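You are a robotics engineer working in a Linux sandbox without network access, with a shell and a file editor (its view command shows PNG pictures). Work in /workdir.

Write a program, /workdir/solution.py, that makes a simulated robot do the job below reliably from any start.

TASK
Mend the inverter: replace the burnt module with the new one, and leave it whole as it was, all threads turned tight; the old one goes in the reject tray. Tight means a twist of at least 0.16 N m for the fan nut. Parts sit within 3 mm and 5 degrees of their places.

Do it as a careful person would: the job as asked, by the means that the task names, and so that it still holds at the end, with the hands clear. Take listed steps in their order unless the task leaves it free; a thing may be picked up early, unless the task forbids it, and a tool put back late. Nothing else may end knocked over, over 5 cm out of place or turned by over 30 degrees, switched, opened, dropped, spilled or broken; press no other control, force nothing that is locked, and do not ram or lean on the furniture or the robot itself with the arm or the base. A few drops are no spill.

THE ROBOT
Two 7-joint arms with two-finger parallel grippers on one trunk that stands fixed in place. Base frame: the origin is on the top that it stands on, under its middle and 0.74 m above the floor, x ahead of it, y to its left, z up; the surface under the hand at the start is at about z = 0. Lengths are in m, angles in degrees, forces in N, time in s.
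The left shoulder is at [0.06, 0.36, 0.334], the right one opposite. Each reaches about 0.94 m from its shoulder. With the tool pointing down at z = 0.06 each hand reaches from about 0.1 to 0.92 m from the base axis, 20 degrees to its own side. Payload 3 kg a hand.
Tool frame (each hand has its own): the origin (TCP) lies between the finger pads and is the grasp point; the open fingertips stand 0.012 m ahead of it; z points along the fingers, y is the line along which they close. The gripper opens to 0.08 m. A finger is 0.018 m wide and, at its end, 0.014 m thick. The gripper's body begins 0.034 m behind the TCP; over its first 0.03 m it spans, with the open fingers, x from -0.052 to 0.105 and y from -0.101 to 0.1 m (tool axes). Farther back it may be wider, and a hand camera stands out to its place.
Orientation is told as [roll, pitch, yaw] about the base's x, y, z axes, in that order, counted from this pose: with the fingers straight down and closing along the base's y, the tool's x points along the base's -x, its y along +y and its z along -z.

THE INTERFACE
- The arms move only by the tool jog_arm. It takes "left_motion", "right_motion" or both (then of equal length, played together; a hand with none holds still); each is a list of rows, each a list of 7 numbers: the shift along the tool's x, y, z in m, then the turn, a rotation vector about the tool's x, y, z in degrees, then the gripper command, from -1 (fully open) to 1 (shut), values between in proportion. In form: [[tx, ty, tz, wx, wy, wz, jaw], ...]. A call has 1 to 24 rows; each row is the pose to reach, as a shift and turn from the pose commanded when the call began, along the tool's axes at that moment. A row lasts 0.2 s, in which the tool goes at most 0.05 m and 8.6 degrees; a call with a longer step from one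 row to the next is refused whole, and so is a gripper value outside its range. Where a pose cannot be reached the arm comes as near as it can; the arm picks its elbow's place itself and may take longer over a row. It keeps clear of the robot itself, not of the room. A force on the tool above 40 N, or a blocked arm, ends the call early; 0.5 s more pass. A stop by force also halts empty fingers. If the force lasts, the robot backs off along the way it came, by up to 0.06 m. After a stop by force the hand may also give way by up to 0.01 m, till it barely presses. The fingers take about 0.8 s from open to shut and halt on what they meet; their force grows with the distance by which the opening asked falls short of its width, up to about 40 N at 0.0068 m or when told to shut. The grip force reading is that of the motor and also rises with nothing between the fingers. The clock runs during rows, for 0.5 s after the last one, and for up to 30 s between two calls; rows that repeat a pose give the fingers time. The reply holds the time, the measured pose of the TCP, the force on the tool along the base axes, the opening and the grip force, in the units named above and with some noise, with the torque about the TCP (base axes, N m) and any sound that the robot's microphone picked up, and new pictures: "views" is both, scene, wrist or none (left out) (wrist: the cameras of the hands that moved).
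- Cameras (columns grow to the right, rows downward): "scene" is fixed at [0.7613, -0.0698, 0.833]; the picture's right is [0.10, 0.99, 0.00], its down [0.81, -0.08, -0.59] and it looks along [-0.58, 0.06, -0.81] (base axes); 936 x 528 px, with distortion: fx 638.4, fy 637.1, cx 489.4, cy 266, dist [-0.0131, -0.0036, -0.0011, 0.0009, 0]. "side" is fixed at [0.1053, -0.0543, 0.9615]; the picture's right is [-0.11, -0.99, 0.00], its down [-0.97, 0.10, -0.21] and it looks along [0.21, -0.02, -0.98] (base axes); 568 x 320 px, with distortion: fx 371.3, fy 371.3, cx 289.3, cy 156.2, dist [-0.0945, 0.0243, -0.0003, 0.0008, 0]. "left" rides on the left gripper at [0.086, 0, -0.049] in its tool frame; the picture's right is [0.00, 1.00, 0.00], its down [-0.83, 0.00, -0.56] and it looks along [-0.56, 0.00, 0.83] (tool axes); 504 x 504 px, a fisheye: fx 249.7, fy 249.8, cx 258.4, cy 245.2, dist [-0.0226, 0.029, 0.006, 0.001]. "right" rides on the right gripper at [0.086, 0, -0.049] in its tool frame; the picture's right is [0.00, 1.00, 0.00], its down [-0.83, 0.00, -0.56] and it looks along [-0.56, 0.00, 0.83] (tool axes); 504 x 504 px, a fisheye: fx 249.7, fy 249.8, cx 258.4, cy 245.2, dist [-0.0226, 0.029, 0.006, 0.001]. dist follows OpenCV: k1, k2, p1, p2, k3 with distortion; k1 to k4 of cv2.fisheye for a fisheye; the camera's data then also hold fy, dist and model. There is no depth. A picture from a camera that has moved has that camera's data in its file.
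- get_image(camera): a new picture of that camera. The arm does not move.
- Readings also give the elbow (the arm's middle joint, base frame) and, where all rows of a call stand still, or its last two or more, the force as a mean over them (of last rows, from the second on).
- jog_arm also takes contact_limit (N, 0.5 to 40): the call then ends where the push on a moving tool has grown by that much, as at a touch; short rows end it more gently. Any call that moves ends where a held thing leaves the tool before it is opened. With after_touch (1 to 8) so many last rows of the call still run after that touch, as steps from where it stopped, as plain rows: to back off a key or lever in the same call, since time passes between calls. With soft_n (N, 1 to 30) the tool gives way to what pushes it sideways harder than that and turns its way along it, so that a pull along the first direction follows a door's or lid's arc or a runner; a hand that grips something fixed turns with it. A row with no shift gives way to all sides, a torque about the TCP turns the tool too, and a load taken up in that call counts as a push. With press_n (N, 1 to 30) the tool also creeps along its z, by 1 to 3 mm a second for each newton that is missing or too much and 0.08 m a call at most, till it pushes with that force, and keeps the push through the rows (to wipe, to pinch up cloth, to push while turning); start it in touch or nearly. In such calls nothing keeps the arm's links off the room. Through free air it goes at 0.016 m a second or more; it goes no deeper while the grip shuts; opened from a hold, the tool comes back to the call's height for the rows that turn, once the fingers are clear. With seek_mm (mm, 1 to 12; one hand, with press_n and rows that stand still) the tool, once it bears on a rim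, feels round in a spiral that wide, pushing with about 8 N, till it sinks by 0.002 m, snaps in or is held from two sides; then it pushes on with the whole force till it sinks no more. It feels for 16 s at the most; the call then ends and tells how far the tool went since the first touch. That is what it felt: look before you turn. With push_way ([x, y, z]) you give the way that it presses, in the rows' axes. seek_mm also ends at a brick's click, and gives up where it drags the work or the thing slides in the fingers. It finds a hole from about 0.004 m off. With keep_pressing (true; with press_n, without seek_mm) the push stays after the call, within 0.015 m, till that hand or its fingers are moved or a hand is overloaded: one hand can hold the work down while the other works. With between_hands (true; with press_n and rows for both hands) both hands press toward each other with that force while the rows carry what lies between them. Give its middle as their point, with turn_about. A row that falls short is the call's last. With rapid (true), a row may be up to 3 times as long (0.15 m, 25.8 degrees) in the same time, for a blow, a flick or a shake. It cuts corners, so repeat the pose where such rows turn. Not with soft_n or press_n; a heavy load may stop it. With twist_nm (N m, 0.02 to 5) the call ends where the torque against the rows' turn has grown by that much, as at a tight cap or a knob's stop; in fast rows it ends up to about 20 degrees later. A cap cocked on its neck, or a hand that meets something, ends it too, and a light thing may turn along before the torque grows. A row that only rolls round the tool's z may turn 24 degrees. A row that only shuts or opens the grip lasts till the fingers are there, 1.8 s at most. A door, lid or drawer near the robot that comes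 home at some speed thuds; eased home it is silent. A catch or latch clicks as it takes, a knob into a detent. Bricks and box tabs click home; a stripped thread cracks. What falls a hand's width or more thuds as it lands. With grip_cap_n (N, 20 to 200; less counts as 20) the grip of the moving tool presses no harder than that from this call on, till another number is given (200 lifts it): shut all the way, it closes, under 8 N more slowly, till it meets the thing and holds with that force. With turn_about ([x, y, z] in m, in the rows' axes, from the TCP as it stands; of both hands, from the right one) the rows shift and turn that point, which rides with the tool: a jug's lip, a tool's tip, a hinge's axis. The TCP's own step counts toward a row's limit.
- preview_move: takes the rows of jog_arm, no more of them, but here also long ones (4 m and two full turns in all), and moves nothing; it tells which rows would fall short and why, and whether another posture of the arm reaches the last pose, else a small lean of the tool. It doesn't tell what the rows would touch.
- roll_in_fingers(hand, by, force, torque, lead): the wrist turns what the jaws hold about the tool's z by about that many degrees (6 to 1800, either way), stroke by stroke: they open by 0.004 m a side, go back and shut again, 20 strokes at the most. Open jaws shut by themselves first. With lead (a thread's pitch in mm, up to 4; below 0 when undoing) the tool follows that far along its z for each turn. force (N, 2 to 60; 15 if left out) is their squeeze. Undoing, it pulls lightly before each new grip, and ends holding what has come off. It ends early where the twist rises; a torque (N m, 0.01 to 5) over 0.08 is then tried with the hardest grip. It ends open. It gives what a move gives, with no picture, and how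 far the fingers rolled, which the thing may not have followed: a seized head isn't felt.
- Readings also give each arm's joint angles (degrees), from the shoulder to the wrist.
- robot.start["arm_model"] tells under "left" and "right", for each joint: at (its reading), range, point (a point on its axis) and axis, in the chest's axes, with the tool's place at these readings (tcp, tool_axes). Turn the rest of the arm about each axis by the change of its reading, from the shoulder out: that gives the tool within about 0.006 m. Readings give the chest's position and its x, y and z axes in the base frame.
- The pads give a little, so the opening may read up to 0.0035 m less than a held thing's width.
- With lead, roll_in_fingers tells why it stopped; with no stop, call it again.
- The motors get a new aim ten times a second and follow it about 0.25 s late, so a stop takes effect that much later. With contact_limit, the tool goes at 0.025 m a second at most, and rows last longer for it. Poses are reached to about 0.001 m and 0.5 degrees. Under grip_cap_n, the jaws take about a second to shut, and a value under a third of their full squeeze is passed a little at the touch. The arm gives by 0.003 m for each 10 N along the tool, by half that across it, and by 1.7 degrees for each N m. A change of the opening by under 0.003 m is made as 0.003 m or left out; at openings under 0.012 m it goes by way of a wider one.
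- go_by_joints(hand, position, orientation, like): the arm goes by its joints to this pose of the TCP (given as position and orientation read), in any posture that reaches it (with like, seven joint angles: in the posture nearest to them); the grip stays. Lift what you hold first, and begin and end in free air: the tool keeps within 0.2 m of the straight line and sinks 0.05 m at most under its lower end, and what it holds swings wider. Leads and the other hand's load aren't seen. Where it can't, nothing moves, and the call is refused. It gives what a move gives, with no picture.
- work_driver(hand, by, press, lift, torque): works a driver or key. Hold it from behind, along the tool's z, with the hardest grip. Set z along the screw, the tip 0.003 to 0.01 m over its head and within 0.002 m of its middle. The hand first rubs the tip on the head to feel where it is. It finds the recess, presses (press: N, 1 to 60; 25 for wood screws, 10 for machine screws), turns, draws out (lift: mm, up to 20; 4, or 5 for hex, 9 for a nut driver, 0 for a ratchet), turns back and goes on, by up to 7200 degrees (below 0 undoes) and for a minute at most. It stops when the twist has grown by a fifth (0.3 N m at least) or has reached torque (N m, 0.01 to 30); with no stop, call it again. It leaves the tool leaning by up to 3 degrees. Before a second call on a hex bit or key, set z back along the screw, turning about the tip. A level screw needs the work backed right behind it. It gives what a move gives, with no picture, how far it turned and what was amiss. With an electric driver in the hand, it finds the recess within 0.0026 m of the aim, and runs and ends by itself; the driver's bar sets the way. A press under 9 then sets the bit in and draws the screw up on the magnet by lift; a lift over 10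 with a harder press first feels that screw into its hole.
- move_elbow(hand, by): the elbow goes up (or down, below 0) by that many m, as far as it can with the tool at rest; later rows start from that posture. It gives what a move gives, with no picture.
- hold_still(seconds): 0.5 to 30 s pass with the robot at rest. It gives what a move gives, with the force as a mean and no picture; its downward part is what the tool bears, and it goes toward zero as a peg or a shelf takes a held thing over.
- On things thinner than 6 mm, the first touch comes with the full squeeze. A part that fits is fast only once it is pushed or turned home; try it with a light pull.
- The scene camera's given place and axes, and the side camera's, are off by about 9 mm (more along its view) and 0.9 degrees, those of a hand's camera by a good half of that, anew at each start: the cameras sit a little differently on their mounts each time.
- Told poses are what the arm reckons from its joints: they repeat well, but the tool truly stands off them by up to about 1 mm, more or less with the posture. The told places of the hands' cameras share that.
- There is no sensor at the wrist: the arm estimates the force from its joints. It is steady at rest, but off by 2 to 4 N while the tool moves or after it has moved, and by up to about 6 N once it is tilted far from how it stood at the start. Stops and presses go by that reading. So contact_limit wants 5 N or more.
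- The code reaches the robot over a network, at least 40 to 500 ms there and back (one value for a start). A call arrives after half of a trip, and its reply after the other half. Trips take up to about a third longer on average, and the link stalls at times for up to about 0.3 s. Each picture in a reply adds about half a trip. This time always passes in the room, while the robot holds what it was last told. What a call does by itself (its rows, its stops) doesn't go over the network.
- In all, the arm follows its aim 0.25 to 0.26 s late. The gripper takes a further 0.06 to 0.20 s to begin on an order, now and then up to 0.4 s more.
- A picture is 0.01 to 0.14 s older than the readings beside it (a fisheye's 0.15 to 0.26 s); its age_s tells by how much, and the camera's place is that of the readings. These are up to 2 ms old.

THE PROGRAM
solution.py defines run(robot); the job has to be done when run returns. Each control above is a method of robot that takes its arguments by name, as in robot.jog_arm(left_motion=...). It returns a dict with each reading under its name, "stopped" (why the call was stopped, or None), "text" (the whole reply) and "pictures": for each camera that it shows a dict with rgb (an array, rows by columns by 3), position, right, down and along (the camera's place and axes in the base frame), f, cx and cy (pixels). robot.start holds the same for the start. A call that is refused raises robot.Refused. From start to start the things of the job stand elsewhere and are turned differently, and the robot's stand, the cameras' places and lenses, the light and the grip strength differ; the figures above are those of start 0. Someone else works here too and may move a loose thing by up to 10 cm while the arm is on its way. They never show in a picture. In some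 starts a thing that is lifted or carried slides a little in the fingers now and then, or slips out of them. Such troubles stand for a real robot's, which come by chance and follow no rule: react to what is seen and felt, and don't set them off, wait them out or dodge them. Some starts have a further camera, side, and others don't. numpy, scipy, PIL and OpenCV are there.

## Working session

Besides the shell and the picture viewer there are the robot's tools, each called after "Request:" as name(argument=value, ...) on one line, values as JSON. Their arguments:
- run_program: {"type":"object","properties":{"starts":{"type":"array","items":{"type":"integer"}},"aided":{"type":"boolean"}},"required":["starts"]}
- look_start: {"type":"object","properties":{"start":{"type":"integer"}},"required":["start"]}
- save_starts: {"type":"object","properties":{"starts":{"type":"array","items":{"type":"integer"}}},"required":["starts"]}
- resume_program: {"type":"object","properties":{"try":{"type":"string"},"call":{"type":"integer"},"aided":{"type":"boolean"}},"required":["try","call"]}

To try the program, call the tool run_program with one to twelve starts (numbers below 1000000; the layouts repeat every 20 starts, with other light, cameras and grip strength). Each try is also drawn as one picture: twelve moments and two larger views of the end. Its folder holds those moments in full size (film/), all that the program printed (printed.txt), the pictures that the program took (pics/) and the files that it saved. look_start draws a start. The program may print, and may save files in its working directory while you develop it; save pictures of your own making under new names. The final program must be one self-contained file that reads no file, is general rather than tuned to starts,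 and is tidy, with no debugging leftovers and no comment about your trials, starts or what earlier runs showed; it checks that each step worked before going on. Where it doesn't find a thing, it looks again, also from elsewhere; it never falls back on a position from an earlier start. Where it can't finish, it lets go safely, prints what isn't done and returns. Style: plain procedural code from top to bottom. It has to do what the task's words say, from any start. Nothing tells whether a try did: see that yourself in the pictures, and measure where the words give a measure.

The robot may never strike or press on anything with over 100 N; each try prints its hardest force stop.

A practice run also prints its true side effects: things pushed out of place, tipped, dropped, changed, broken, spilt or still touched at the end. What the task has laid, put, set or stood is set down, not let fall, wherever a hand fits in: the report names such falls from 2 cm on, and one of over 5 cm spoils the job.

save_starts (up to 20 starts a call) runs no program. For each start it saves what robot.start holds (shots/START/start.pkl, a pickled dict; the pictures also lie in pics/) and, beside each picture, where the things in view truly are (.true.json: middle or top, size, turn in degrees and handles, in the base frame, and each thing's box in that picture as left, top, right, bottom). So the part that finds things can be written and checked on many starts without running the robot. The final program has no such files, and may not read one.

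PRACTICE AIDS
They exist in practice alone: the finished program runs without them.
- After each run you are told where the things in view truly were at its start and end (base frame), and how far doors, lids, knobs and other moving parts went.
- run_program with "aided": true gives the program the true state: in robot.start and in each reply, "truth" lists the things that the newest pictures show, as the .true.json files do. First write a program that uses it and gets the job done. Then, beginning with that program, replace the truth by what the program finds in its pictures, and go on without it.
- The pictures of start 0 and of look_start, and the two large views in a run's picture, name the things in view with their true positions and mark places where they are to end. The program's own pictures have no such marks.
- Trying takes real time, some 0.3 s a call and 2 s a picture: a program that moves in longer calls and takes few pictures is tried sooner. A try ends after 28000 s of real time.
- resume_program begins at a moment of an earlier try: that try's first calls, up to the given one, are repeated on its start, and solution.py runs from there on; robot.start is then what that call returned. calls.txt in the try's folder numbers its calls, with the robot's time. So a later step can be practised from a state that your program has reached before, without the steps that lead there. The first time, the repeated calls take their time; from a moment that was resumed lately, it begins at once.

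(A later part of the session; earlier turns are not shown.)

```bash
cd /workdir; sed -n 1,420p dev/sol.py
```

```text
"""Mend the inverter with the left hand, guided by that hand's camera.

Things are found by fitting edge models to the pictures. A pose is a pair (position, rotation matrix) in the base frame.
"""
from contextlib import suppress
from itertools import product

import cv2
import numpy as np
from scipy.optimize import least_squares
from scipy.spatial.transform import Rotation as Rot

X, Y, Z = np.eye(3)
NIL, LEVEL = np.zeros(3), np.eye(3)
DOWN = np.diag([-1.0, 1.0, -1.0])
SHOULDER = np.array([0.06, 0.36])
CAMERA = np.array([0.086, 0, -0.049])
CARRY = 0.14
LEANS = -28, 48
ASKEW = 25
MAT = 0.008
STUD = 0.062
PITCH = 0.0008
STROKE = 280
S = {}


class Trouble(Exception):
    """A step did not go as it should."""


class Missing(Trouble):
    """A thing has been looked for everywhere in vain."""


# Poses and boxes. A block is [centre, half sizes] in its owner's frame; a box is a block placed in the base frame.

def turned(axis, degrees):
    return cv2.Rodrigues(axis * np.radians(degrees))[0]


def angle_of(R):
    return np.degrees(Rot.from_matrix(R).magnitude())


def yaw_of(R):
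    return np.degrees(np.arctan2(R[1, 0] - R[0, 1], R[0, 0] + R[1, 1]))


def tilt_of(R):
    return np.degrees(np.arccos(np.clip(R[2, 2], -1, 1)))


def lean_of(R):
    """How far a frame is tilted about its own y axis."""
    return np.degrees(np.arctan2(-R[2, 0], R[2, 2]))


def compose(a, b):
    return a[0] + a[1] @ b[0], a[1] @ b[1]


def inverse(pose):
    return -pose[1].T @ pose[0], pose[1].T


def raised(pose, height):
    return pose[0] + height * Z, pose[1]


def rotated(pose, R):
    return pose[0], pose[1] @ R


def apart(a, b):
    """How far two poses differ, as the shift of a point 0.05 m from the origin."""
    return np.linalg.norm(a[0] - b[0]) + 0.05 * np.radians(angle_of(a[1] @ b[1].T))


def block(x, y, half_x, half_y, z0, z1):
    return np.array([x, y, (z0 + z1) / 2, half_x, half_y, (z1 - z0) / 2])


def placed(blocks, pose):
    return [(pose[0] + pose[1] @ b[:3], pose[1], b[3:]) for b in blocks]


def lowest(boxes):
    return min(centre[2] - np.abs(R[2]) @ half for centre, R, half in boxes)


def finger_blocks(opening):
    joints = (0.0075, 0.0105, 0.0085, -0.008, 0.014), (0.014, 0.012, 0.012, -0.02, -0.004), (0.018, 0.014, 0.016, -0.036, -0.016)
    return [block(0, side * (opening / 2 + y), *rest) for side in (-1, 1) for y, *rest in joints]


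def hand_blocks(opening):
    return finger_blocks(opening) + [block(0, 0, 0.024, 0.102, -0.05, -0.034), block(0, 0, 0.033, 0.104, -0.11, -0.044),
                                     block(0.027, 0, 0.08, 0.024, -0.11, -0.044), block(0, 0, 0.05, 0.05, -0.3, -0.1)]


def gaps(first, second):
    """For each of the second boxes, a lower bound of its distance from the first ones; below zero they may touch."""
    (ca, Ra, ha), (cb, Rb, hb) = (map(np.array, zip(*boxes)) for boxes in (first, second))
    between, overlap = ca[:, None] - cb, np.abs(Ra.transpose(0, 2, 1)[:, None] @ Rb)
    along_a = np.abs(between @ Ra) - ha[:, None] - np.einsum('abij,bj->abi', overlap, hb)
    along_b = np.abs(np.einsum('abk,bkj->abj', between, Rb)) - hb - np.einsum('abij,ai->abj', overlap, ha)
    return np.maximum(along_a, along_b).max(2).min(0)


def gap(first, second):
    return gaps(first, second).min()


# Edge models. Each row is a point on an edge: its place, the edge's direction and the change of colour towards the edge's left.
# Three more vectors tell when it shows: the first must face the camera, the second face away, the third point up.

def edge(point, along, colour, face=Z, away=NIL, lit=NIL):
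    return np.r_[point, along, colour, face, away, lit]


def line(a, b, colour, spacing, *when):
    a, b = np.array(a, float), np.array(b, float)
    length = np.linalg.norm(b - a)
    count = max(1, round(length / spacing))
    return [edge(a + (b - a) * (0.08 + 0.84 * (k + 0.5) / count), (b - a) / length, colour, *when) for k in range(count)]


def frame(x, y, z, half_x, half_y, colour, spacing):
    corners = [(x + i * half_x, y + j * half_y, z) for i, j in ((-1, -1), (1, -1), (1, 1), (-1, 1))]
    return np.vstack([line(corners[k - 1], corners[k], colour, spacing) for k in range(4)])


def spokes(count):
    return [turned(Z, 360 * (k + 0.5) / count) @ X for k in range(count)]


def ring(x, y, z, radius, colour, count, face=Z):
    return [edge([x, y, z] + radius * out, np.cross(face, out), colour, face, NIL, face) for out in spokes(count)]


def drum(radius, z0, z1, colour, count):
    """A cylinder from any side: its silhouette, and the rim of its nearer end, where the side that is more lit is brighter."""
    rows = []
    for out, (near, far, end) in product(spokes(count), ((z1, z0, Z), (z0, z1, -Z))):
        rim, along = radius * out + near * Z, np.cross(end, out)
        rows += [edge(rim, along, colour, end, out), edge(rim, -along, colour, out, end),
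                 edge(rim, along, colour, end, -out, end - out), edge(rim, -along, colour, end, -out, out - end)]
        rows += line(radius * out + far * Z, rim, colour, 0.003, *(turned(end, side * 180 / count) @ out for side in (-1, 1)))
    return rows


def outline(body, colour, spacing):
    centre, half, sides = body[:3], body[3:], (X, Y, Z, -X, -Y, -Z)
    return np.vstack([line(centre + half * (f + g - np.cross(f, g)), centre + half * (f + g + np.cross(f, g)), colour, spacing, f, g)
                      for f in sides for g in sides if f @ g == 0])


BRIGHT, GREY, YELLOW, GREEN = np.array([[0.58, 0.58, 0.58], [0.8, 0, -0.6], [0.6, 0.35, -0.72], [-0.75, 0.15, -0.64]])
BLUE, COPPER, RED, SOOT = np.array([[-0.55, -0.3, 0.78], [0.95, 0.1, -0.3], [0.6, -0.5, -0.62], [-0.95, -0.2, -0.2]])
FINS = [side * (0.0078 + 0.00542 * k) for side in (-1, 1) for k in range(4)]
CHIPS = (-0.04, 0.07, 0.0042, 0.0071), (-0.042, -0.068, 0.0052, 0.0052), (0.048, 0.02, 0.0032, 0.0062)
PLATE, FAN = block(0, 0, 0.025, 0.074, -0.009, -0.006), block(0, 0, 0.025, 0.025, -0.006, 0.009)
CASE, TUB = block(0, 0, 0.018, 0.025, -0.01, 0.009), block(0, 0, 0.0647, 0.054, -0.015, 0.015)

ANY_WAY = np.arange(0, 180, 15), np.arange(-90, 91, 22.5), np.arange(-180, 180, 22.5)
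LENGTHWISE = np.arange(0, 180, 4), np.arange(-30, 31, 10), np.arange(-75, 76, 15)

# period: the turn after which a thing looks the same; rest: its origin's height over what it lies on; lean: how well its
# tilt is known; grasp: the height of the TCP over its origin; spans: its size between the fingers, for each turn of the hand
# by which it can be taken; falls: the yaws, pitches and rolls at which it may come to lie.
CHASSIS = {'period': 360, 'rest': -MAT, 'lean': 0.3,
           'edges': np.vstack([frame(0.018, 0, 0.0214, 0.0799, 0.0998, GREY, 0.009), frame(0.018, 0, 0.022, 0.075, 0.095, GREEN, 0.009)]
                              + [frame(x, y, 0.0226, a, b, -Y, 0.005) for x, y, a, b in CHIPS]
                              + [ring(0.072, y, 0.0517, 0.00985, BRIGHT, 16) for y in (-0.068, -0.038, -0.008)]),
           'blocks': [block(0.018, 0, 0.08, 0.1, 0.008, 0.021), block(0.072, -0.038, 0.012, 0.042, 0.02, 0.0515),
                      block(0.072, 0.06, 0.009, 0.025, 0.02, 0.057), block(0.072, 0.06, 0.02, 0.017, 0.02, 0.048),
                      block(-0.051, 0, 0.006, 0.04, 0.02, 0.034), block(0, 0, 0.021, 0.028, 0.02, 0.031)]
           + [block(0, y, 0.0025, 0.0025, 0.02, 0.085) for y in (-STUD, STUD)]}
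TRAY = {'period': 180, 'rest': 0.015, 'lean': 1, 'edges': outline(TUB, RED, 0.008),
        'blocks': [block(x, 0, 0.003, 0.054, -0.015, 0.015) for x in (-0.0617, 0.0617)]
        + [block(0, y, 0.0647, 0.003, -0.015, 0.015) for y in (-0.051, 0.051)]}
MODULE = {'period': 180, 'rest': 0.01, 'lean': 10, 'grasp': 0.014, 'spans': {-90: 0.036, 0: 0.05}, 'falls': ANY_WAY, 'blocks': [CASE],
          'edges': np.vstack([outline(CASE, -BRIGHT, 0.0045), frame(0, 0, 0.0097, 0.0142, 0.0212, COPPER, 0.0045)])}
BURNT = {**MODULE, 'edges': np.vstack([outline(CASE, SOOT, 0.0045), frame(0, 0, 0.0097, 0.0142, 0.0212, GREY, 0.0045)])}
SINK = {'period': 180, 'rest': 0.015, 'lean': 2, 'grasp': 0.012, 'spans': {-90: 0.05}, 'falls': LENGTHWISE,
        'edges': np.vstack([frame(x, 0, 0.015, 0.001, 0.074, BRIGHT, 0.018) for x in FINS]
                           + [ring(0, y, -0.009, 0.0032, -BRIGHT, 12) for y in (-STUD, STUD)]
                           + [line((s * 0.007, s * 0.074, -0.009), (-s * 0.007, s * 0.074, -0.009), BRIGHT, 0.0033) for s in (-1, 1)]),
        'blocks': [block(x, 0, 0.001, 0.074, -0.015, 0.0148) for x in FINS] + [block(0, 0, 0.025, 0.074, -0.015, -0.009)]}
BRACKET = {'period': 180, 'rest': 0.009, 'lean': 2, 'grasp': 0.0085, 'spans': {-90: 0.05, 0: 0.05}, 'falls': LENGTHWISE,
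           'edges': np.vstack([outline(PLATE, BLUE, 0.007), outline(FAN, -BRIGHT, 0.007), ring(0, 0, 0.0082, 0.00815, BRIGHT, 16)]
                              + [ring(0, y, -0.006, 0.003, -BLUE, 12) for y in (-STUD, STUD)]),
           'blocks': [PLATE, block(0, 0, 0.025, 0.025, -0.006, 0.008)]}
NUT = {'period': 1, 'rest': 0.007, 'lean': 1, 'grasp': 0.0075, 'spans': {-90: 0.0225},
       'falls': (range(0, 360, 20), range(0, 181, 15), [0]),
       'edges': np.vstack([drum(0.0118, -0.003, 0.007, YELLOW, 24), ring(0, 0, -0.007, 0.0057, BRIGHT, 12, -Z)]
                          + [edge(0.0057 * out - 0.007 * Z, np.cross(Z, out), BRIGHT, out, NIL, out) for out in spokes(24)]
                          + [ring(0, 0, 0.007 * side, 0.0026, -YELLOW, 8, side * Z) for side in (-1, 1)]),
       'blocks': [block(0, 0, a, b, -0.003, 0.007) for a, b in ((0.0083, 0.0083), (0.011, 0.0044), (0.0044, 0.011))]
       + [block(0, 0, 0.004, 0.004, -0.007, -0.003)]}
MODELS = {'chassis': CHASSIS, 'reject tray': TRAY, 'new module': MODULE, 'burnt module': BURNT, 'heat sink': SINK,
          'fan bracket': BRACKET, 'left nut': NUT, 'right nut': NUT}
SEATS = {'new module': 0.035 * Z, 'burnt module': 0.035 * Z, 'heat sink': 0.06 * Z, 'fan bracket': 0.084 * Z,
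         'left nut': 0.085 * Z + STUD * Y, 'right nut': 0.085 * Z - STUD * Y}
NUTS = 'left nut', 'right nut'
SURROUNDINGS = [block(0.3, 0, 1, 1, -0.1, 0), block(0, 0, 0.047, 0.047, 0, 0.07), block(0.04, 0, 0.039, 0.033, 0.06, 0.1), block(0, 0, 0.022, 0.022, 0, 0.5)]


# Fitting the models to a picture

def camera(shot):
    """The camera's place and axes, corrected for how it sits on its mount."""
    return shot['eye'] + S['mount'][:3] @ shot['axes'], Rot.from_rotvec(S['mount'][3:]).as_matrix() @ shot['axes']


def project(shot, points):
    eye, axes = camera(shot)
    q = (points - eye) @ axes.T
    r = np.maximum(np.hypot(q[..., 0], q[..., 1]), 1e-9)
    angle = np.arctan2(r, q[..., 2])
    return shot['centre'] + shot['focal'] * q[..., :2] * (angle * np.polyval(shot['bend'], angle * angle) / r)[..., None]


def sample(image, uv):
    uv = uv.astype(np.float32)
    return cv2.remap(image, uv[..., 0], uv[..., 1], cv2.INTER_LINEAR)


def in_view(shot, uv):
    """Which pixels lie inside the fisheye's circle and clear of the gripper's body."""
    d = uv - shot['centre']
    return (np.hypot(d[..., 0], d[..., 1]) < 268) & (uv[..., 1] < 424 - 0.00085 * d[..., 0] ** 2) & (uv.min(-1) > 6) & (uv[..., 0] < 497)


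def hidden(eye, points, boxes):
    centre, axes, half = map(np.array, zip(*boxes))
    origin, rays = np.einsum('bk,bki->bi', eye - centre, axes)[:, None], (points - eye) @ axes + 1e-12
    near, far = (-half[:, None] - origin) / rays, (half[:, None] - origin) / rays
    enter, leave = np.minimum(near, far).max(2), np.maximum(near, far).min(2)
    length = np.linalg.norm(points - eye, axis=1)
    return ((np.minimum(leave, 1 - 0.0012 / length) - np.maximum(enter, 0)) * length > 0.0002).any(0)


def showing(edges, R, sight):
    face, away, lit = (edges[:, k:k + 3] @ R.T for k in (9, 12, 15))
    return ((face * sight).sum(1) > 1e-6) & ((away * sight).sum(1) < 1e-6) & (lit[:, 2] >= 0.4 * np.linalg.norm(lit, axis=1))


def match(shot, edges, pose, boxes, reach):
    """For the visible edge points: their places, their pixels per metre across the edge, and the pixels to the picture's edge."""
    eye = camera(shot)[0]
    points, along = pose[0] + edges[:, :3] @ pose[1].T, edges[:, 3:6] @ pose[1].T
    uv = project(shot, points)
    seen = showing(edges, pose[1], eye - points) & in_view(shot, uv)
    seen[seen] = ~hidden(eye, points[seen], boxes + shot['fingers'])
    if not seen.any():
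        return np.zeros((0, 3)), np.zeros((0, 3)), np.zeros(0)
    points, uv = points[seen], uv[seen]
    tangent = project(shot, points + 0.0003 * along[seen]) - uv
    tangent /= np.maximum(np.linalg.norm(tangent, axis=1, keepdims=True), 1e-9)
    normal = np.c_[tangent[:, 1], -tangent[:, 0]]
    across = np.arange(-reach - 1, reach + 1.01, 0.5)
    profile = sum(sample(shot['image'], (uv + k * tangent)[:, None] + across[:, None] * normal[:, None]) for k in (-1, 0, 1)) / 3
    step = np.einsum('nsc,nc->ns', profile[:, 2:] - profile[:, :-2], edges[seen, 6:9])
    a, b, c, across = step[:, :-2], step[:, 1:-1], step[:, 2:], across[2:-2]
    score = np.where((b >= a) & (b > c) & (b > 4), np.sqrt(np.abs(b)) * np.exp(-0.7 * (across / reach) ** 2), 0)
    best = np.arange(len(points)), score.argmax(1)
    offset = across[best[1]] + 0.25 * (a - c)[best] / np.minimum((a - 2 * b + c)[best], -1e-6)
    slope = np.stack([((project(shot, points + 1e-5 * axis) - uv) * normal).sum(1) / 1e-5 for axis in (X, Y, Z)], 1)
    return points, slope, np.where(score[best] > 0, offset, 1e3)


def fit(shots, model, pose, spread, others, slack=0.003):
    """Refine a pose that is known to within spread (m and degrees).

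    Give it with the share of edge points that agree with the pictures, and by how many they outnumber the rest.
    """
    spread, moved = np.r_[spread[:3], np.radians(spread[3:])], np.zeros(6)
    widest = max(4, slack * shots[0]['focal'][0] / np.linalg.norm(pose[0] - shots[0]['eye']))
    for reach in np.round(np.r_[np.geomspace(widest, 2, 5), 2]):
        boxes = placed(model['blocks'], pose) + others
        points, slope, offset = map(np.concatenate, zip(*(match(shot, model['edges'], pose, boxes, reach) for shot in shots)))
        J, x = np.c_[slope @ pose[1], np.cross(points - pose[0], slope) @ pose[1]], np.zeros(6)
        for _ in range(4):
            weighted = J.T * (offset < 99) / (1 + ((offset - J @ x) / (reach / 4)) ** 2)
            x = np.linalg.solve(weighted @ J + np.diag(spread ** -2), weighted @ offset - moved / spread ** 2)
        moved += x
        pose = compose(pose, (x[:3], Rot.from_rotvec(x[3:]).as_matrix()))
    agreeing = np.sum(np.abs(offset - J @ x) < 0.9)
    return pose, agreeing / max(len(offset), 24 + 8 * len(shots)), 3 * agreeing - len(offset)


def best_of(fits):
    return max(fits, key=lambda found: found[1], default=(None, 0))[:2]


def top_view(shot, corner, size, z, pitch):
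    """The picture as a map of the plane at height z, and where that map is valid."""
    x, y = np.meshgrid(corner[0] + pitch * np.arange(size), corner[1] + pitch * np.arange(size), indexing='ij')
    uv = project(shot, np.stack([x, y, np.full_like(x, z)], -1))
    return sample(shot['image'], uv), in_view(shot, uv)


def edge_maps(view, colour):
    """For 16 directions, how clearly the colour changes that way near each 2 mm cell of a top view."""
    gx, gy = np.gradient(cv2.GaussianBlur(view[0] @ np.float32(colour), (0, 0), 0.7))
    steep = np.hypot(gx, gy) + 1e-6
    strength = 255 * view[1] * steep / (steep + 3)
    agreement = (np.clip(5 * (gx * np.cos(a) + gy * np.sin(a)) / steep - 4, 0, 1) for a in np.arange(16) * np.pi / 8)
    return [cv2.dilate((strength * a).astype(np.uint8), np.ones((3, 3)))[::2, ::2].copy() for a in agreement]


def template(model, kinds, R, sight, count):
    """Edge points that show along a line of sight, each as a kind of colour, a direction, a 4 mm level and a 2 mm cell."""
    shown = np.flatnonzero(showing(model['edges'], R, sight))
    shown = shown[~hidden(sight, model['edges'][shown, :3] @ R.T, placed(model['blocks'], (NIL, R)))]
    shown = np.resize(np.random.default_rng(0).permutation(shown), count)
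    points, along, colours = model['edges'][shown, :3] @ R.T, model['edges'][shown, 3:6] @ R.T, model['edges'][shown, 6:9]
    along -= along[:, 2:] * sight / sight[2]
    sectors = np.round(np.arctan2(along[:, 0], -along[:, 1]) * 8 / np.pi + 8 * (colours.sum(1) < 0)) % 16
    return np.round(np.c_[kinds[shown], sectors, points[:, 2] / 0.004, points[:, :2] / 0.002]).astype(int)


def candidates(shots, model, centre, radius, count, fallen=False):
    """The poses around centre that match the pictures best: level ones, or for a fallen thing, any at or above centre."""
    edges = model['edges']
    colours, kinds = np.unique(edges[:, 6:9] * np.sign(edges[:, 6:9].sum(1, keepdims=True)), axis=0, return_inverse=True)
    extent = np.linalg.norm(edges[:, :3], axis=1).max()
    pad, n, heights = int(extent / 0.002) + 2, int(radius / 0.001), 26 if fallen else 1
    angles = model['falls'] if fallen else (np.arange(0, model['period'], np.degrees(0.003 / extent)), [0], [0])
    turns = [turned(Z, yaw) @ turned(X, pitch) @ turned(Y, roll) for yaw, pitch, roll in product(*angles)]
    templates, stacks = [], []
    for shot in shots:
        cells = np.array([template(model, kinds.ravel(), R, shot['eye'] - centre if fallen else 100 * Z, 120 // len(shots)) for R in turns])
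        floor = cells[..., 2].min()
        stack = np.zeros((len(colours), 16, cells[..., 2].max() - floor + heights, n + 2 * pad, n + 2 * pad), np.uint8)
        for kind, level in {(kind, level + k) for kind, level in np.unique(cells[..., [0, 2]].reshape(-1, 2), axis=0) for k in range(heights)}:
            if -0.004 < centre[2] + 0.004 * level < 0.13:
                view = top_view(shot, centre[:2] - radius - 0.002 * pad, 2 * n + 4 * pad, centre[2] + 0.004 * level, 0.001)
                stack[kind, :, level - floor] = edge_maps(view, colours[kind])
        templates.append(cells + [0, 0, -floor, pad, pad])
        stacks.append(stack)
    best, chosen, found = np.zeros((heights, n, n), np.uint16), np.zeros((heights, n, n), int), []
    for number in range(len(turns)):
        total = np.zeros_like(best)
        for cells, stack in zip(templates, stacks):
            for kind, sector, level, i, j in cells[number].tolist():
                total += stack[kind, sector, level:level + heights, i:i + n, j:j + n]
        chosen[total > best] = number
        best = np.maximum(best, total)
    for _ in range(count):
        k, i, j = np.unravel_index(best.argmax(), best.shape)
        found.append((centre + [0.002 * i - radius, 0.002 * j - radius, 0.004 * k], turns[chosen[k, i, j]]))
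        best[max(0, k - 2):k + 3, max(0, i - 2):i + 3, max(0, j - 2):j + 3] = 0
    return found


# Moving the arm

def ask(control, **arguments):
    try:
        return getattr(S['robot'], control)(**arguments)
    except S['robot'].Refused as refusal:
        raise Trouble(str(refusal)) from None


def hand(side='left'):
    reading = S['reading']
    return np.array(reading[side + '_position']), Rot.from_euler('xyz', reading[side + '_orientation'], degrees=True).as_matrix() @ DOWN


def width():
    return S['reading']['left_gripper_width']


def bearing(point):
    return np.degrees(np.arctan2(point[1] - SHOULDER[1], point[0] - SHOULDER[0]))


def middle_yaw(point):
    """The hand's yaw over this point that has the wrist in the middle of its range."""
    return bearing(point) - 45


def wrist_turn(pose):
    return (yaw_of(pose[1] @ DOWN) - middle_yaw(pose[0]) + 180) % 360 - 180


def way(start, goal, step, turn=7.5):
    """Poses from start to goal that keep the wrist within its range and the hand away from the shoulder."""
    ends = start, goal
    yaws = np.array([middle_yaw(end[0]) + wrist_turn(end) for end in ends])
    leans = np.array([Rot.from_matrix(turned(Z, -yaw) @ end[1] @ DOWN).as_rotvec(degrees=True) for yaw, end in zip(yaws, ends)])
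    nearest = min(0.33, *(np.linalg.norm(end[0][:2] - SHOULDER) for end in ends))
    count = int(max(np.linalg.norm(goal[0] - start[0]) / step, np.hypot(yaws[1] - yaws[0], np.linalg.norm(leans[1] - leans[0])) / turn)) + 1
    poses = []
    for share in np.arange(1, count + 1) / count:
        weights = np.array([1 - share, share])
        point = weights @ [start[0], goal[0]]
        point[:2] = SHOULDER + (point[:2] - SHOULDER) * max(1, nearest / np.linalg.norm(point[:2] - SHOULDER))
        poses.append((point, turned(Z, weights @ yaws) @ turned(weights @ leans, 1) @ DOWN))
    return poses


def rows_to(poses, opening):
    rows, turn = [], NIL
    for pose in poses:
        shift, R = compose(inverse(hand()), pose)
        before, turn = turn, Rot.from_matrix(R).as_rotvec(degrees=True)
        if np.linalg.norm(turn - before) > 180:
            turn *= 1 - 360 / np.linalg.norm(turn)
        rows.append(np.r_[shift, turn, 1 - opening / 0.04].tolist())
    return rows


def jog(rows, **options):
    """Play rows of the left hand; tell whether they ran to their end without a touch."""
    S['reading'] = ask('jog_arm', left_motion=rows, **options)
    stopped = S['reading']['stopped']
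```

```bash
cd /workdir; sed -n 420,820p dev/sol.py
```

```text
    stopped = S['reading']['stopped']
    if S['held'] and width() < 0.01:
        raise Trouble(f'the {S["held"]} has slipped out of the fingers')
    if stopped and 'as was asked' not in stopped:
        raise Trouble(stopped)
    return not stopped


def nudge(depth=0.0, roll=0.0, **options):
    """Go along the fingers and roll about them, from the commanded pose."""
    count = int(abs(roll) / 23.5) + 1
    return jog([[0, 0, float(depth), 0, 0, roll * (k + 1) / count, 1 - S['opening'] / 0.04] for k in range(count)], **options)


def set_fingers(opening, **options):
    S['opening'] = float(np.clip(opening, 0, 0.08))
    nudge(**options)


def move(goal, step=0.035, slack=0.008, **options):
    poses = way(hand(), goal, step) + [goal]
    for first in range(0, len(poses), 24):
        if not jog(rows_to(poses[first:first + 24], S['opening']), **options):
            return False
    if apart(hand(), goal) > slack:
        raise Trouble('the hand fell short of its goal')
    return True


def settle(goal):
    for _ in range(3):
        if apart(hand(), goal) > 0.0006:
            move(goal, 0.004)


def glide(goal, force=10, step=0.005):
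    """Move slowly where nothing should be in the way."""
    if not move(goal, step, contact_limit=force):
        raise Trouble('the hand met something on its way')


def feel_down(goal):
    """Creep to the goal until something bears the hand; give the height that is left."""
    move(goal, 0.002, contact_limit=6)
    return hand()[0][2] - goal[0][2]


def above(pose, height=CARRY):
    """The hand's pose raised to this height, or higher if it or its load hangs low."""
    load = placed(MODELS[S['held']]['blocks'], compose(pose, S['grip'])) if S['held'] else []
    return raised(pose, max(0, height - pose[0][2], CARRY - 0.03 - lowest(placed(hand_blocks(width()), pose) + load)))


def rise(height=CARRY):
    if apart(hand(), above(hand(), height)) > 0.003:
        move(above(hand(), height), 0.02, 0.03)


def travel(goal):
    if apart(hand(), above(goal)) > 0.003:
        rise()
        move(above(goal))


def straighten():
    """Go up, and bring the arm back to its plain posture if its elbow has wandered."""
    rise()
    if abs(S['reading']['left_joint angles'][2]) > 35:
        point = np.maximum(hand()[0], [0.3, -0.2, 0.18])
        move((point, turned(Z, yaw_of(hand()[1] @ DOWN)) @ DOWN), slack=0.03)
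        with suppress(Trouble):
            S['reading'] = ask('go_by_joints', hand='left', position=point.tolist(), orientation=S['reading']['left_orientation'],
                               like=[float(q) for q in (-bearing(point), 10, 0, 145, 0, 25, wrist_turn(hand()) - 45)])


def reachable(goal):
    poses = way(hand(), above(goal), 0.08, 20) + [goal]
    return abs(wrist_turn(goal)) < 152 and 'every row is in reach' in ask('preview_move', left_motion=rows_to(poses[-24:], 0.06))['text']


def clear_the_view():
    """Lift both hands, then take the right one out of the way."""
    for side, goals in (('left', [above(hand(), 0.36)[0]]), ('right', [above(hand('right'), 0.4)[0], np.array([0.3, -0.62, 0.4])])):
        for goal in goals:
            shift = hand(side)[1].T @ (goal - hand(side)[0])
            count = int(np.linalg.norm(shift) / 0.04) + 1
            rows = [np.r_[shift * (k + 1) / count, 0, 0, 0, -1].tolist() for k in range(count)]
            S['reading'] = ask('jog_arm', **{side + '_motion': rows})
            if np.linalg.norm(goal - hand(side)[0]) > 0.03:
                raise Trouble(f'the {side} hand could not move clear')


# Keeping track of the things

def look():
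    picture = ask('get_image', camera='left')['pictures']['left']
    return {'image': cv2.GaussianBlur(picture['rgb'].astype(np.float32), (0, 0), 0.7), 'eye': hand()[0] + hand()[1] @ CAMERA,
            'axes': Rot.from_matrix([picture['right'], picture['down'], picture['along']]).as_matrix(),
            'focal': np.array([picture['f'], picture['fy']]), 'centre': np.array([picture['cx'], picture['cy']]),
            'bend': np.r_[picture['dist'][::-1], 1], 'fingers': placed(finger_blocks(width()), hand())}


def look_from(viewpoint):
    travel(viewpoint)
    return look()


def seat(name):
    return compose(S['at']['chassis'], (SEATS[name], LEVEL))


def where(name):
    return compose(hand(), S['grip']) if name == S['held'] else S['at'].get(name)


def boxes_of(name):
    return placed(MODELS[name]['blocks'], where(name))


def boxes_except(*names):
    return [box for name in S['at'] if name not in names and name not in S['lost'] for box in boxes_of(name)]


def obstacles(name):
    return boxes_except(name) + placed(SURROUNDINGS + S['bounds'], (NIL, LEVEL))


def facing(pose, model, R):
    """Of the poses in which the thing looks the same, the one turned most like R."""
    return rotated(pose, turned(Z, model['period'] * round(yaw_of(pose[1].T @ R) / model['period'])))


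def levelled(pose, z):
    return np.r_[pose[0][:2], z], turned(Z, yaw_of(pose[1]))


def plausible(name, pose):
    """Whether a pose is on the bench, and not that of another thing of the same shape."""
    twins = [other for other in set(S['at']) - S['lost'] - {name} if MODELS[other]['blocks'] is MODELS[name]['blocks']]
    return pose[0][0] < S['far'] and all(np.linalg.norm(pose[0] - where(twin)[0]) > 0.012 for twin in twins)


def see(name, shot, radius):
    """Look for a thing within radius of where it was last, and note where it is; tell whether it was seen."""
    model, last = MODELS[name], S['at'].get(name)
    lying = model['rest'] + MAT
    spread = np.array([0.005, 0.005, 0.001 if model is CHASSIS else 0.003, model['lean'], model['lean'], 5])
    others = boxes_except(name, *S['fitted']) if model is CHASSIS else boxes_except(name)
    if model is CHASSIS:
        model = {**model, 'blocks': assembled(S['fitted'])['blocks']}
    centre = np.array([0.3, -0.05, lying]) if last is None else last[0] if radius < 0.02 else np.r_[last[0][:2], lying]
    starts = [] if last is None else [last if tilt_of(last[1]) > 3 else levelled(last, 0 if name == 'chassis' else last[0][2])]
    if last is None or tilt_of(last[1]) < ASKEW:
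        starts += candidates([shot], MODELS[name], centre, radius, 2 + int(radius / 0.05))
    fits = [fit([shot], model, start, spread, others) for start in starts]
    pose, quality = best_of(found for found in fits if plausible(name, found[0]))
    if quality < 0.5 or quality < 0.68 and (last is None or apart(facing(pose, model, last[1]), last) > 0.006):
        return False
    S['at'][name] = pose if last is None else facing(pose, model, last[1])
    if name == 'chassis':
        S['at'].update({part: seat(part) for part in S['fitted']})
    return True


def examine(name, place):
    """Look at a place from three sides; give the pose in which a part would lie near it, and how well the pictures bear that out."""
    model, others = MODELS[name], boxes_except(name)
    point = np.clip(place[:2], [0.2, -0.28], [S['far'] - 0.11, 0.3])
    point = np.r_[SHOULDER + (point - SHOULDER) * max(1, 0.34 / np.linalg.norm(point - SHOULDER)), 0.16]
    straighten()
    viewpoints = [(point, turned(Z, middle_yaw(point) + turn) @ DOWN) for turn in (-120, 0, 120)]
    shots = [look_from(viewpoint) for viewpoint in viewpoints[::1 if wrist_turn(hand()) < 0 else -1] if reachable(viewpoint)]
    if len(shots) < 2:
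        return None, 0
    starts = candidates(shots, model, np.r_[place[:2], 0.007], 0.07, 40, True)
    starts = [start for start in starts if gap([(start[0], LEVEL, NIL)], others) > -0.002][:8]
    starts += [rotated(start, turned(X, 180)) for start in starts]
    spread = np.array([0.005, 0.005, 0.005, 15, 15, 15])
    fits = [(*fit(shots, model, start, spread, others, 0.005), 1) for start in starts]
    if name in S['at'] and tilt_of(where(name)[1]) > ASKEW:
        fits.append((*fit(shots, model, where(name), spread, others, 0.008), 1.2))
    return best_of((pose, trust * support / len(shots)) for pose, quality, support, trust in fits if quality > 0.4 and plausible(name, pose))


def overviews():
    return [(np.array([x, y, z]), turned(Z, yaw) @ turned(Y, 30) @ DOWN) for x, y, z, yaw in
            ((0.36, 0, 0.33, 0), (0.33, -0.17, 0.3, -30), (0.4, 0.12, 0.33, 0), (0.3, -0.05, 0.28, -90))]


def search(name):
    """Look all over the bench for a thing, a part in any attitude and first where it was last; tell whether it was found."""
    if 'falls' not in MODELS[name]:
        return any(see(name, look_from(viewpoint), 0.4) for viewpoint in overviews())
    last = S['at'].get(name, where('chassis'))[0][:2]
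    places = [np.array(place) for place in product(np.arange(S['far'] - 0.06, 0.06, -0.12), np.arange(-0.42, 0.4, 0.12))]
    for place in [last] + sorted(places, key=lambda place: np.linalg.norm(place - last)):
        pose, support = examine(name, place)
        if support > 15 and np.linalg.norm(pose[0][:2] - place) > 0.04:
            pose, support = examine(name, pose[0])
        if support > 36:
            S['at'][name] = pose
            S['lost'].discard(name)
            return True
    return False


def find(name, shot=None):
    """Bring a thing's place up to date, from elsewhere if need be; tell by how much it or the hand had to move."""
    before, stood = S['at'].get(name), hand()
    shot = shot or look()
    if name in S['fitted']:
        find('chassis', shot)
        if not (name == 'burnt module' or apart(hand(), stood) > 0.001 or see(name, shot, 0.008)):
            raise Trouble(f'the {name} is not seen on the chassis')
    elif name in S['lost'] or not any(see(name, shot, radius) for radius in ([0.4] if before is None else [0.016, 0.14])):
        if not search(name):
            raise Missing(f'the {name} is nowhere to be seen')
    return apart(before or where(name), where(name)) + apart(hand(), stood)


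def see_in_hand(shot):
    """Measure how the held thing sits in the fingers; tell whether it was seen."""
    name = S['held']
    model, last = MODELS[name], where(name)
    slides = [(shift * axis, LEVEL) for axis in (Y, Z) for shift in (-0.003, 0.003)] + [(NIL, turned(X, a)) for a in (-7, 0, 7)]
    spread = np.array([0.003, 0.003, 0.003, 4, 2, 2])
    pose, quality = best_of(fit([shot], model, compose(last, slide), spread, boxes_except(name)) for slide in slides)
    if quality < 0.42:
        return False
    point, R = compose(inverse(hand()), pose)
    if model is NUT and angle_of(R @ S['grip'][1].T) < 7 and np.hypot(*point[:2]) < 0.003:
        # A small thing's distance is poorly seen, so take it to be where the line of sight meets the hand's axis.
        point, R = Z * (CAMERA + (point - CAMERA) * CAMERA[0] / (CAMERA[0] - point[0])), S['grip'][1]
    S['grip'] = point, R
    return True


def assembled(names):
    """One model for the chassis and these parts in their seats."""
    parts = [(CHASSIS, NIL)] + [(MODELS[name], SEATS[name]) for name in sorted(names)]
    return {'edges': np.vstack([model['edges'] + np.r_[offset, np.zeros(15)] for model, offset in parts if model is not SINK]),
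            'blocks': [b + np.r_[offset, NIL] for model, offset in parts for b in model['blocks']]}


def inverter_in(shot, centre, radius):
    """The whole inverter's pose as a camera sees it that may sit off its place, or None."""
    starts = [start for z in (-0.012, 0, 0.012) for start in candidates([shot], CHASSIS, np.r_[centre[:2], z], radius, 2)]
    whole = assembled(['heat sink', 'fan bracket', *NUTS])
    pose, quality = best_of(fit([shot], whole, start, np.array([0.01, 0.01, 0.01, 2, 2, 5]), [], 0.009) for start in starts)
    return pose if quality > 0.6 else None


def calibrate(pose):
    """Work out how the camera sits on its mount from three views of the inverter, which is near this pose."""
    marks = np.array([[x, y, z] for x in (-0.06, 0.06) for y in (-0.06, 0.06) for z in (0.02, 0.09)])
    views = []
    for yaw in (30, -210, -90):
        shot = look_from((np.r_[pose[0][:2], 0.17], turned(Z, yaw) @ DOWN))
        pose = inverter_in(shot, pose[0], 0.04)
        if pose is None:
            raise Trouble('the inverter is not seen well enough')
        views.append((shot, (pose[0] + marks @ pose[1].T - shot['eye']) @ shot['axes'].T))

    def errors(x):
        S['mount'] = x[:6]
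        expected = np.r_[x[6:8], 0] + marks @ turned(Z, x[8]).T
        return np.concatenate([(camera(shot)[0] + seen @ camera(shot)[1] - expected).ravel() for shot, seen in views] + [0.03 * x[3:6]])

    x = least_squares(errors, np.r_[np.zeros(6), pose[0][:2], yaw_of(pose[1])]).x
    if np.abs(errors(x)).max() > 0.002:
        raise Trouble('the views of the inverter do not agree')
    S['at']['chassis'] = np.r_[x[6:8], 0], turned(Z, x[8])


def map_the_mat(shot):
    """Note the blue mat, less the pink pad, as 5 mm cells, and keep the hand off it and off what stands behind it."""
    view, valid = top_view(shot, (0, -0.5), 200, MAT, 0.005)
    red, green, blue = cv2.split(view + 1)
    bluish, reddish = (valid & (ratio > 1.25 * np.median(ratio[valid])) for ratio in (blue / red, red / green))
    _, labels, stats, _ = cv2.connectedComponentsWithStats(np.uint8(bluish))
    if len(stats) < 2 or stats[1:, cv2.CC_STAT_AREA].max() < 2000:
        raise Trouble('the mat is not seen')
    mat = np.uint8(labels == 1 + stats[1:, cv2.CC_STAT_AREA].argmax())
    near, far = 0.005 * np.flatnonzero(mat.sum(1) > 20)[[0, -1]]
    S['far'] = far + 0.035
    S['bounds'] = [block((near + far) / 2, 0, (far - near) / 2, 1, -0.1, MAT), block(S['far'] + 0.1, 0, 0.1, 1, 0, 0.3)]
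    S['mat'] = cv2.erode(cv2.fillConvexPoly(mat, cv2.convexHull(cv2.findNonZero(mat)), 1) & ~reddish, np.ones((3, 3)))


def survey():
    clear_the_view()
    S['opening'], S['mount'] = 0.08, np.zeros(6)
    for viewpoint in overviews():
        shot = look_from(viewpoint)
        pose = inverter_in(shot, np.array([0.3, 0]), 0.25)
        if pose:
            break
    else:
        raise Missing('the inverter is nowhere to be seen')
    calibrate(pose)
    map_the_mat(shot)
    find('chassis')
    find('reject tray', shot)
    find('new module', shot)
    for name in ('heat sink', 'fan bracket', *NUTS):
        free_spot(name)


# Picking up and setting down. A grasp is the hand's pose in the thing's frame.

def grasp_on(model, turn=-90, lean=0):
    """Left as it is, the square grasp across the thing's width by which parts are fitted."""
    return compose((NIL, turned(Z, turn) @ turned(Y, lean)), (model['grasp'] * Z, DOWN))


def backed_off(pose, distance):
    return compose(pose, (-distance * Z, LEVEL))


def span(model, grasp):
    """The thing's size between the fingers."""
    return model['spans'].get(0 if abs(grasp[1][1, 1]) > 0.9 else -90, model['spans'][-90])


def opening_for(model, grasp):
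    return span(model, grasp) + (0.012 if model is NUT else 0.016)


def stance(grasp):
    """The attitude nearest to upright in which a thing that is held so can be put down."""
    lean = lean_of(grasp[1] @ DOWN)
    return turned(grasp[1] @ Y, np.clip(lean, *LEANS) - lean)


def ways_to_take(model, pose):
    """Grasps on a thing that lies so, each with a cost and the roll that the closing fingers are to take out of the thing."""
    for turn in model['spans']:
        R = pose[1] @ turned(Z, turn)
        pitch, roll = lean_of(R), np.degrees(np.arcsin(R[2, 1]))
        leans = [lean for lean in (pitch, 0, -15, 15, 30, *LEANS) if LEANS[0] <= lean <= LEANS[1] and abs(roll) < 60]
        for lean, height, relief in product(leans, (0, 0.003, 0.006), (0, np.clip(roll, -20, 20))[:1 + (abs(roll) > 10)]):
            point, attitude = grasp_on(model, turn, lean - pitch)
            grasp = point + height * pose[1][2], attitude
            if gap(placed(hand_blocks(opening_for(model, grasp)), grasp), placed(model['blocks'], (NIL, LEVEL))) > -0.001:
                awkward = 0.008 * (turn != -90 or lean != pitch) + 0.0001 * (abs(lean) + abs(relief)) + 4 * height
                sideways = np.cross(attitude @ Y, pose[1][2])
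                yield awkward + 0.002 * tilt_of(stance(grasp)), grasp, turned(sideways / np.linalg.norm(sideways), -relief)


def choose_grasp(name):
    """The grasp on a loose thing that rights it best and leaves the most room, with the hand's pose before it closes; or None."""
    model, around, options = MODELS[name], obstacles(name), []
    up = where(name)[1][2]
    spin = np.degrees(np.arctan2(-up[0], up[1])) if model is NUT and up[2] < 0.98 else 0
    for flip in range(0, 360, max(model['period'], 30)):
        pose = rotated(where(name), turned(Z, spin + flip))
        for cost, grasp, relief in ways_to_take(model, pose):
            approach = compose((NIL, relief), grasp)
            goal, blocks = compose(pose, approach), hand_blocks(opening_for(model, grasp))
            room = gaps(placed(blocks, goal) + placed(blocks, backed_off(goal, 0.03)), around)
            if room.min() > -0.003:
                cost += 250 * np.sum(np.clip(0.007 - room, 0, None) ** 2) + 0.00001 * abs(wrist_turn(goal)) + 0.002 * (flip > 0)
                options.append((cost + sum(0.015 for tried in S['tried'] if apart(tried, goal) < 0.005), pose, grasp, approach))
    for _, pose, grasp, approach in sorted(options, key=lambda option: option[0])[:80]:
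        if reachable(compose(pose, approach)):
            S['at'][name] = pose
            return grasp, approach
    return None


def reach_for(name, yaw=None):
    """Bring the open fingers round a thing, looking at it on the way, and close them; give the grasp."""
    def goal(distance):
        pose = where(name)
        return backed_off(compose(levelled(pose, pose[0][2]) if tilt_of(pose[1]) < 3 else pose, approach), distance)

    model, S['handled'] = MODELS[name], {name}
    if name in S['lost']:
        find(name)
    for _ in range(5):
        straighten()
        if name in S['fitted']:
            grasp = approach = grasp_on(model, -90 if yaw is None else yaw - yaw_of(where(name)[1]))
        elif choice := choose_grasp(name):
            grasp, approach = choice
        else:
            raise Trouble(f'there is no room to take the {name}')
        S['opening'] = opening_for(model, grasp)
        travel(goal(0.03))
        if find(name) > 0.012:
            continue
        S['tried'].append(goal(0))
        glide(goal(0.03))
        if find(name) > 0.005:
            continue
        settle(goal(0.03))
        glide(goal(0.02), step=0.004)
        if feel_down(goal(0)) > 0.004:
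            raise Trouble(f'the fingers met something beside the {name}')
        close_on(name, span(model, grasp))
        S['tried'].clear()
```

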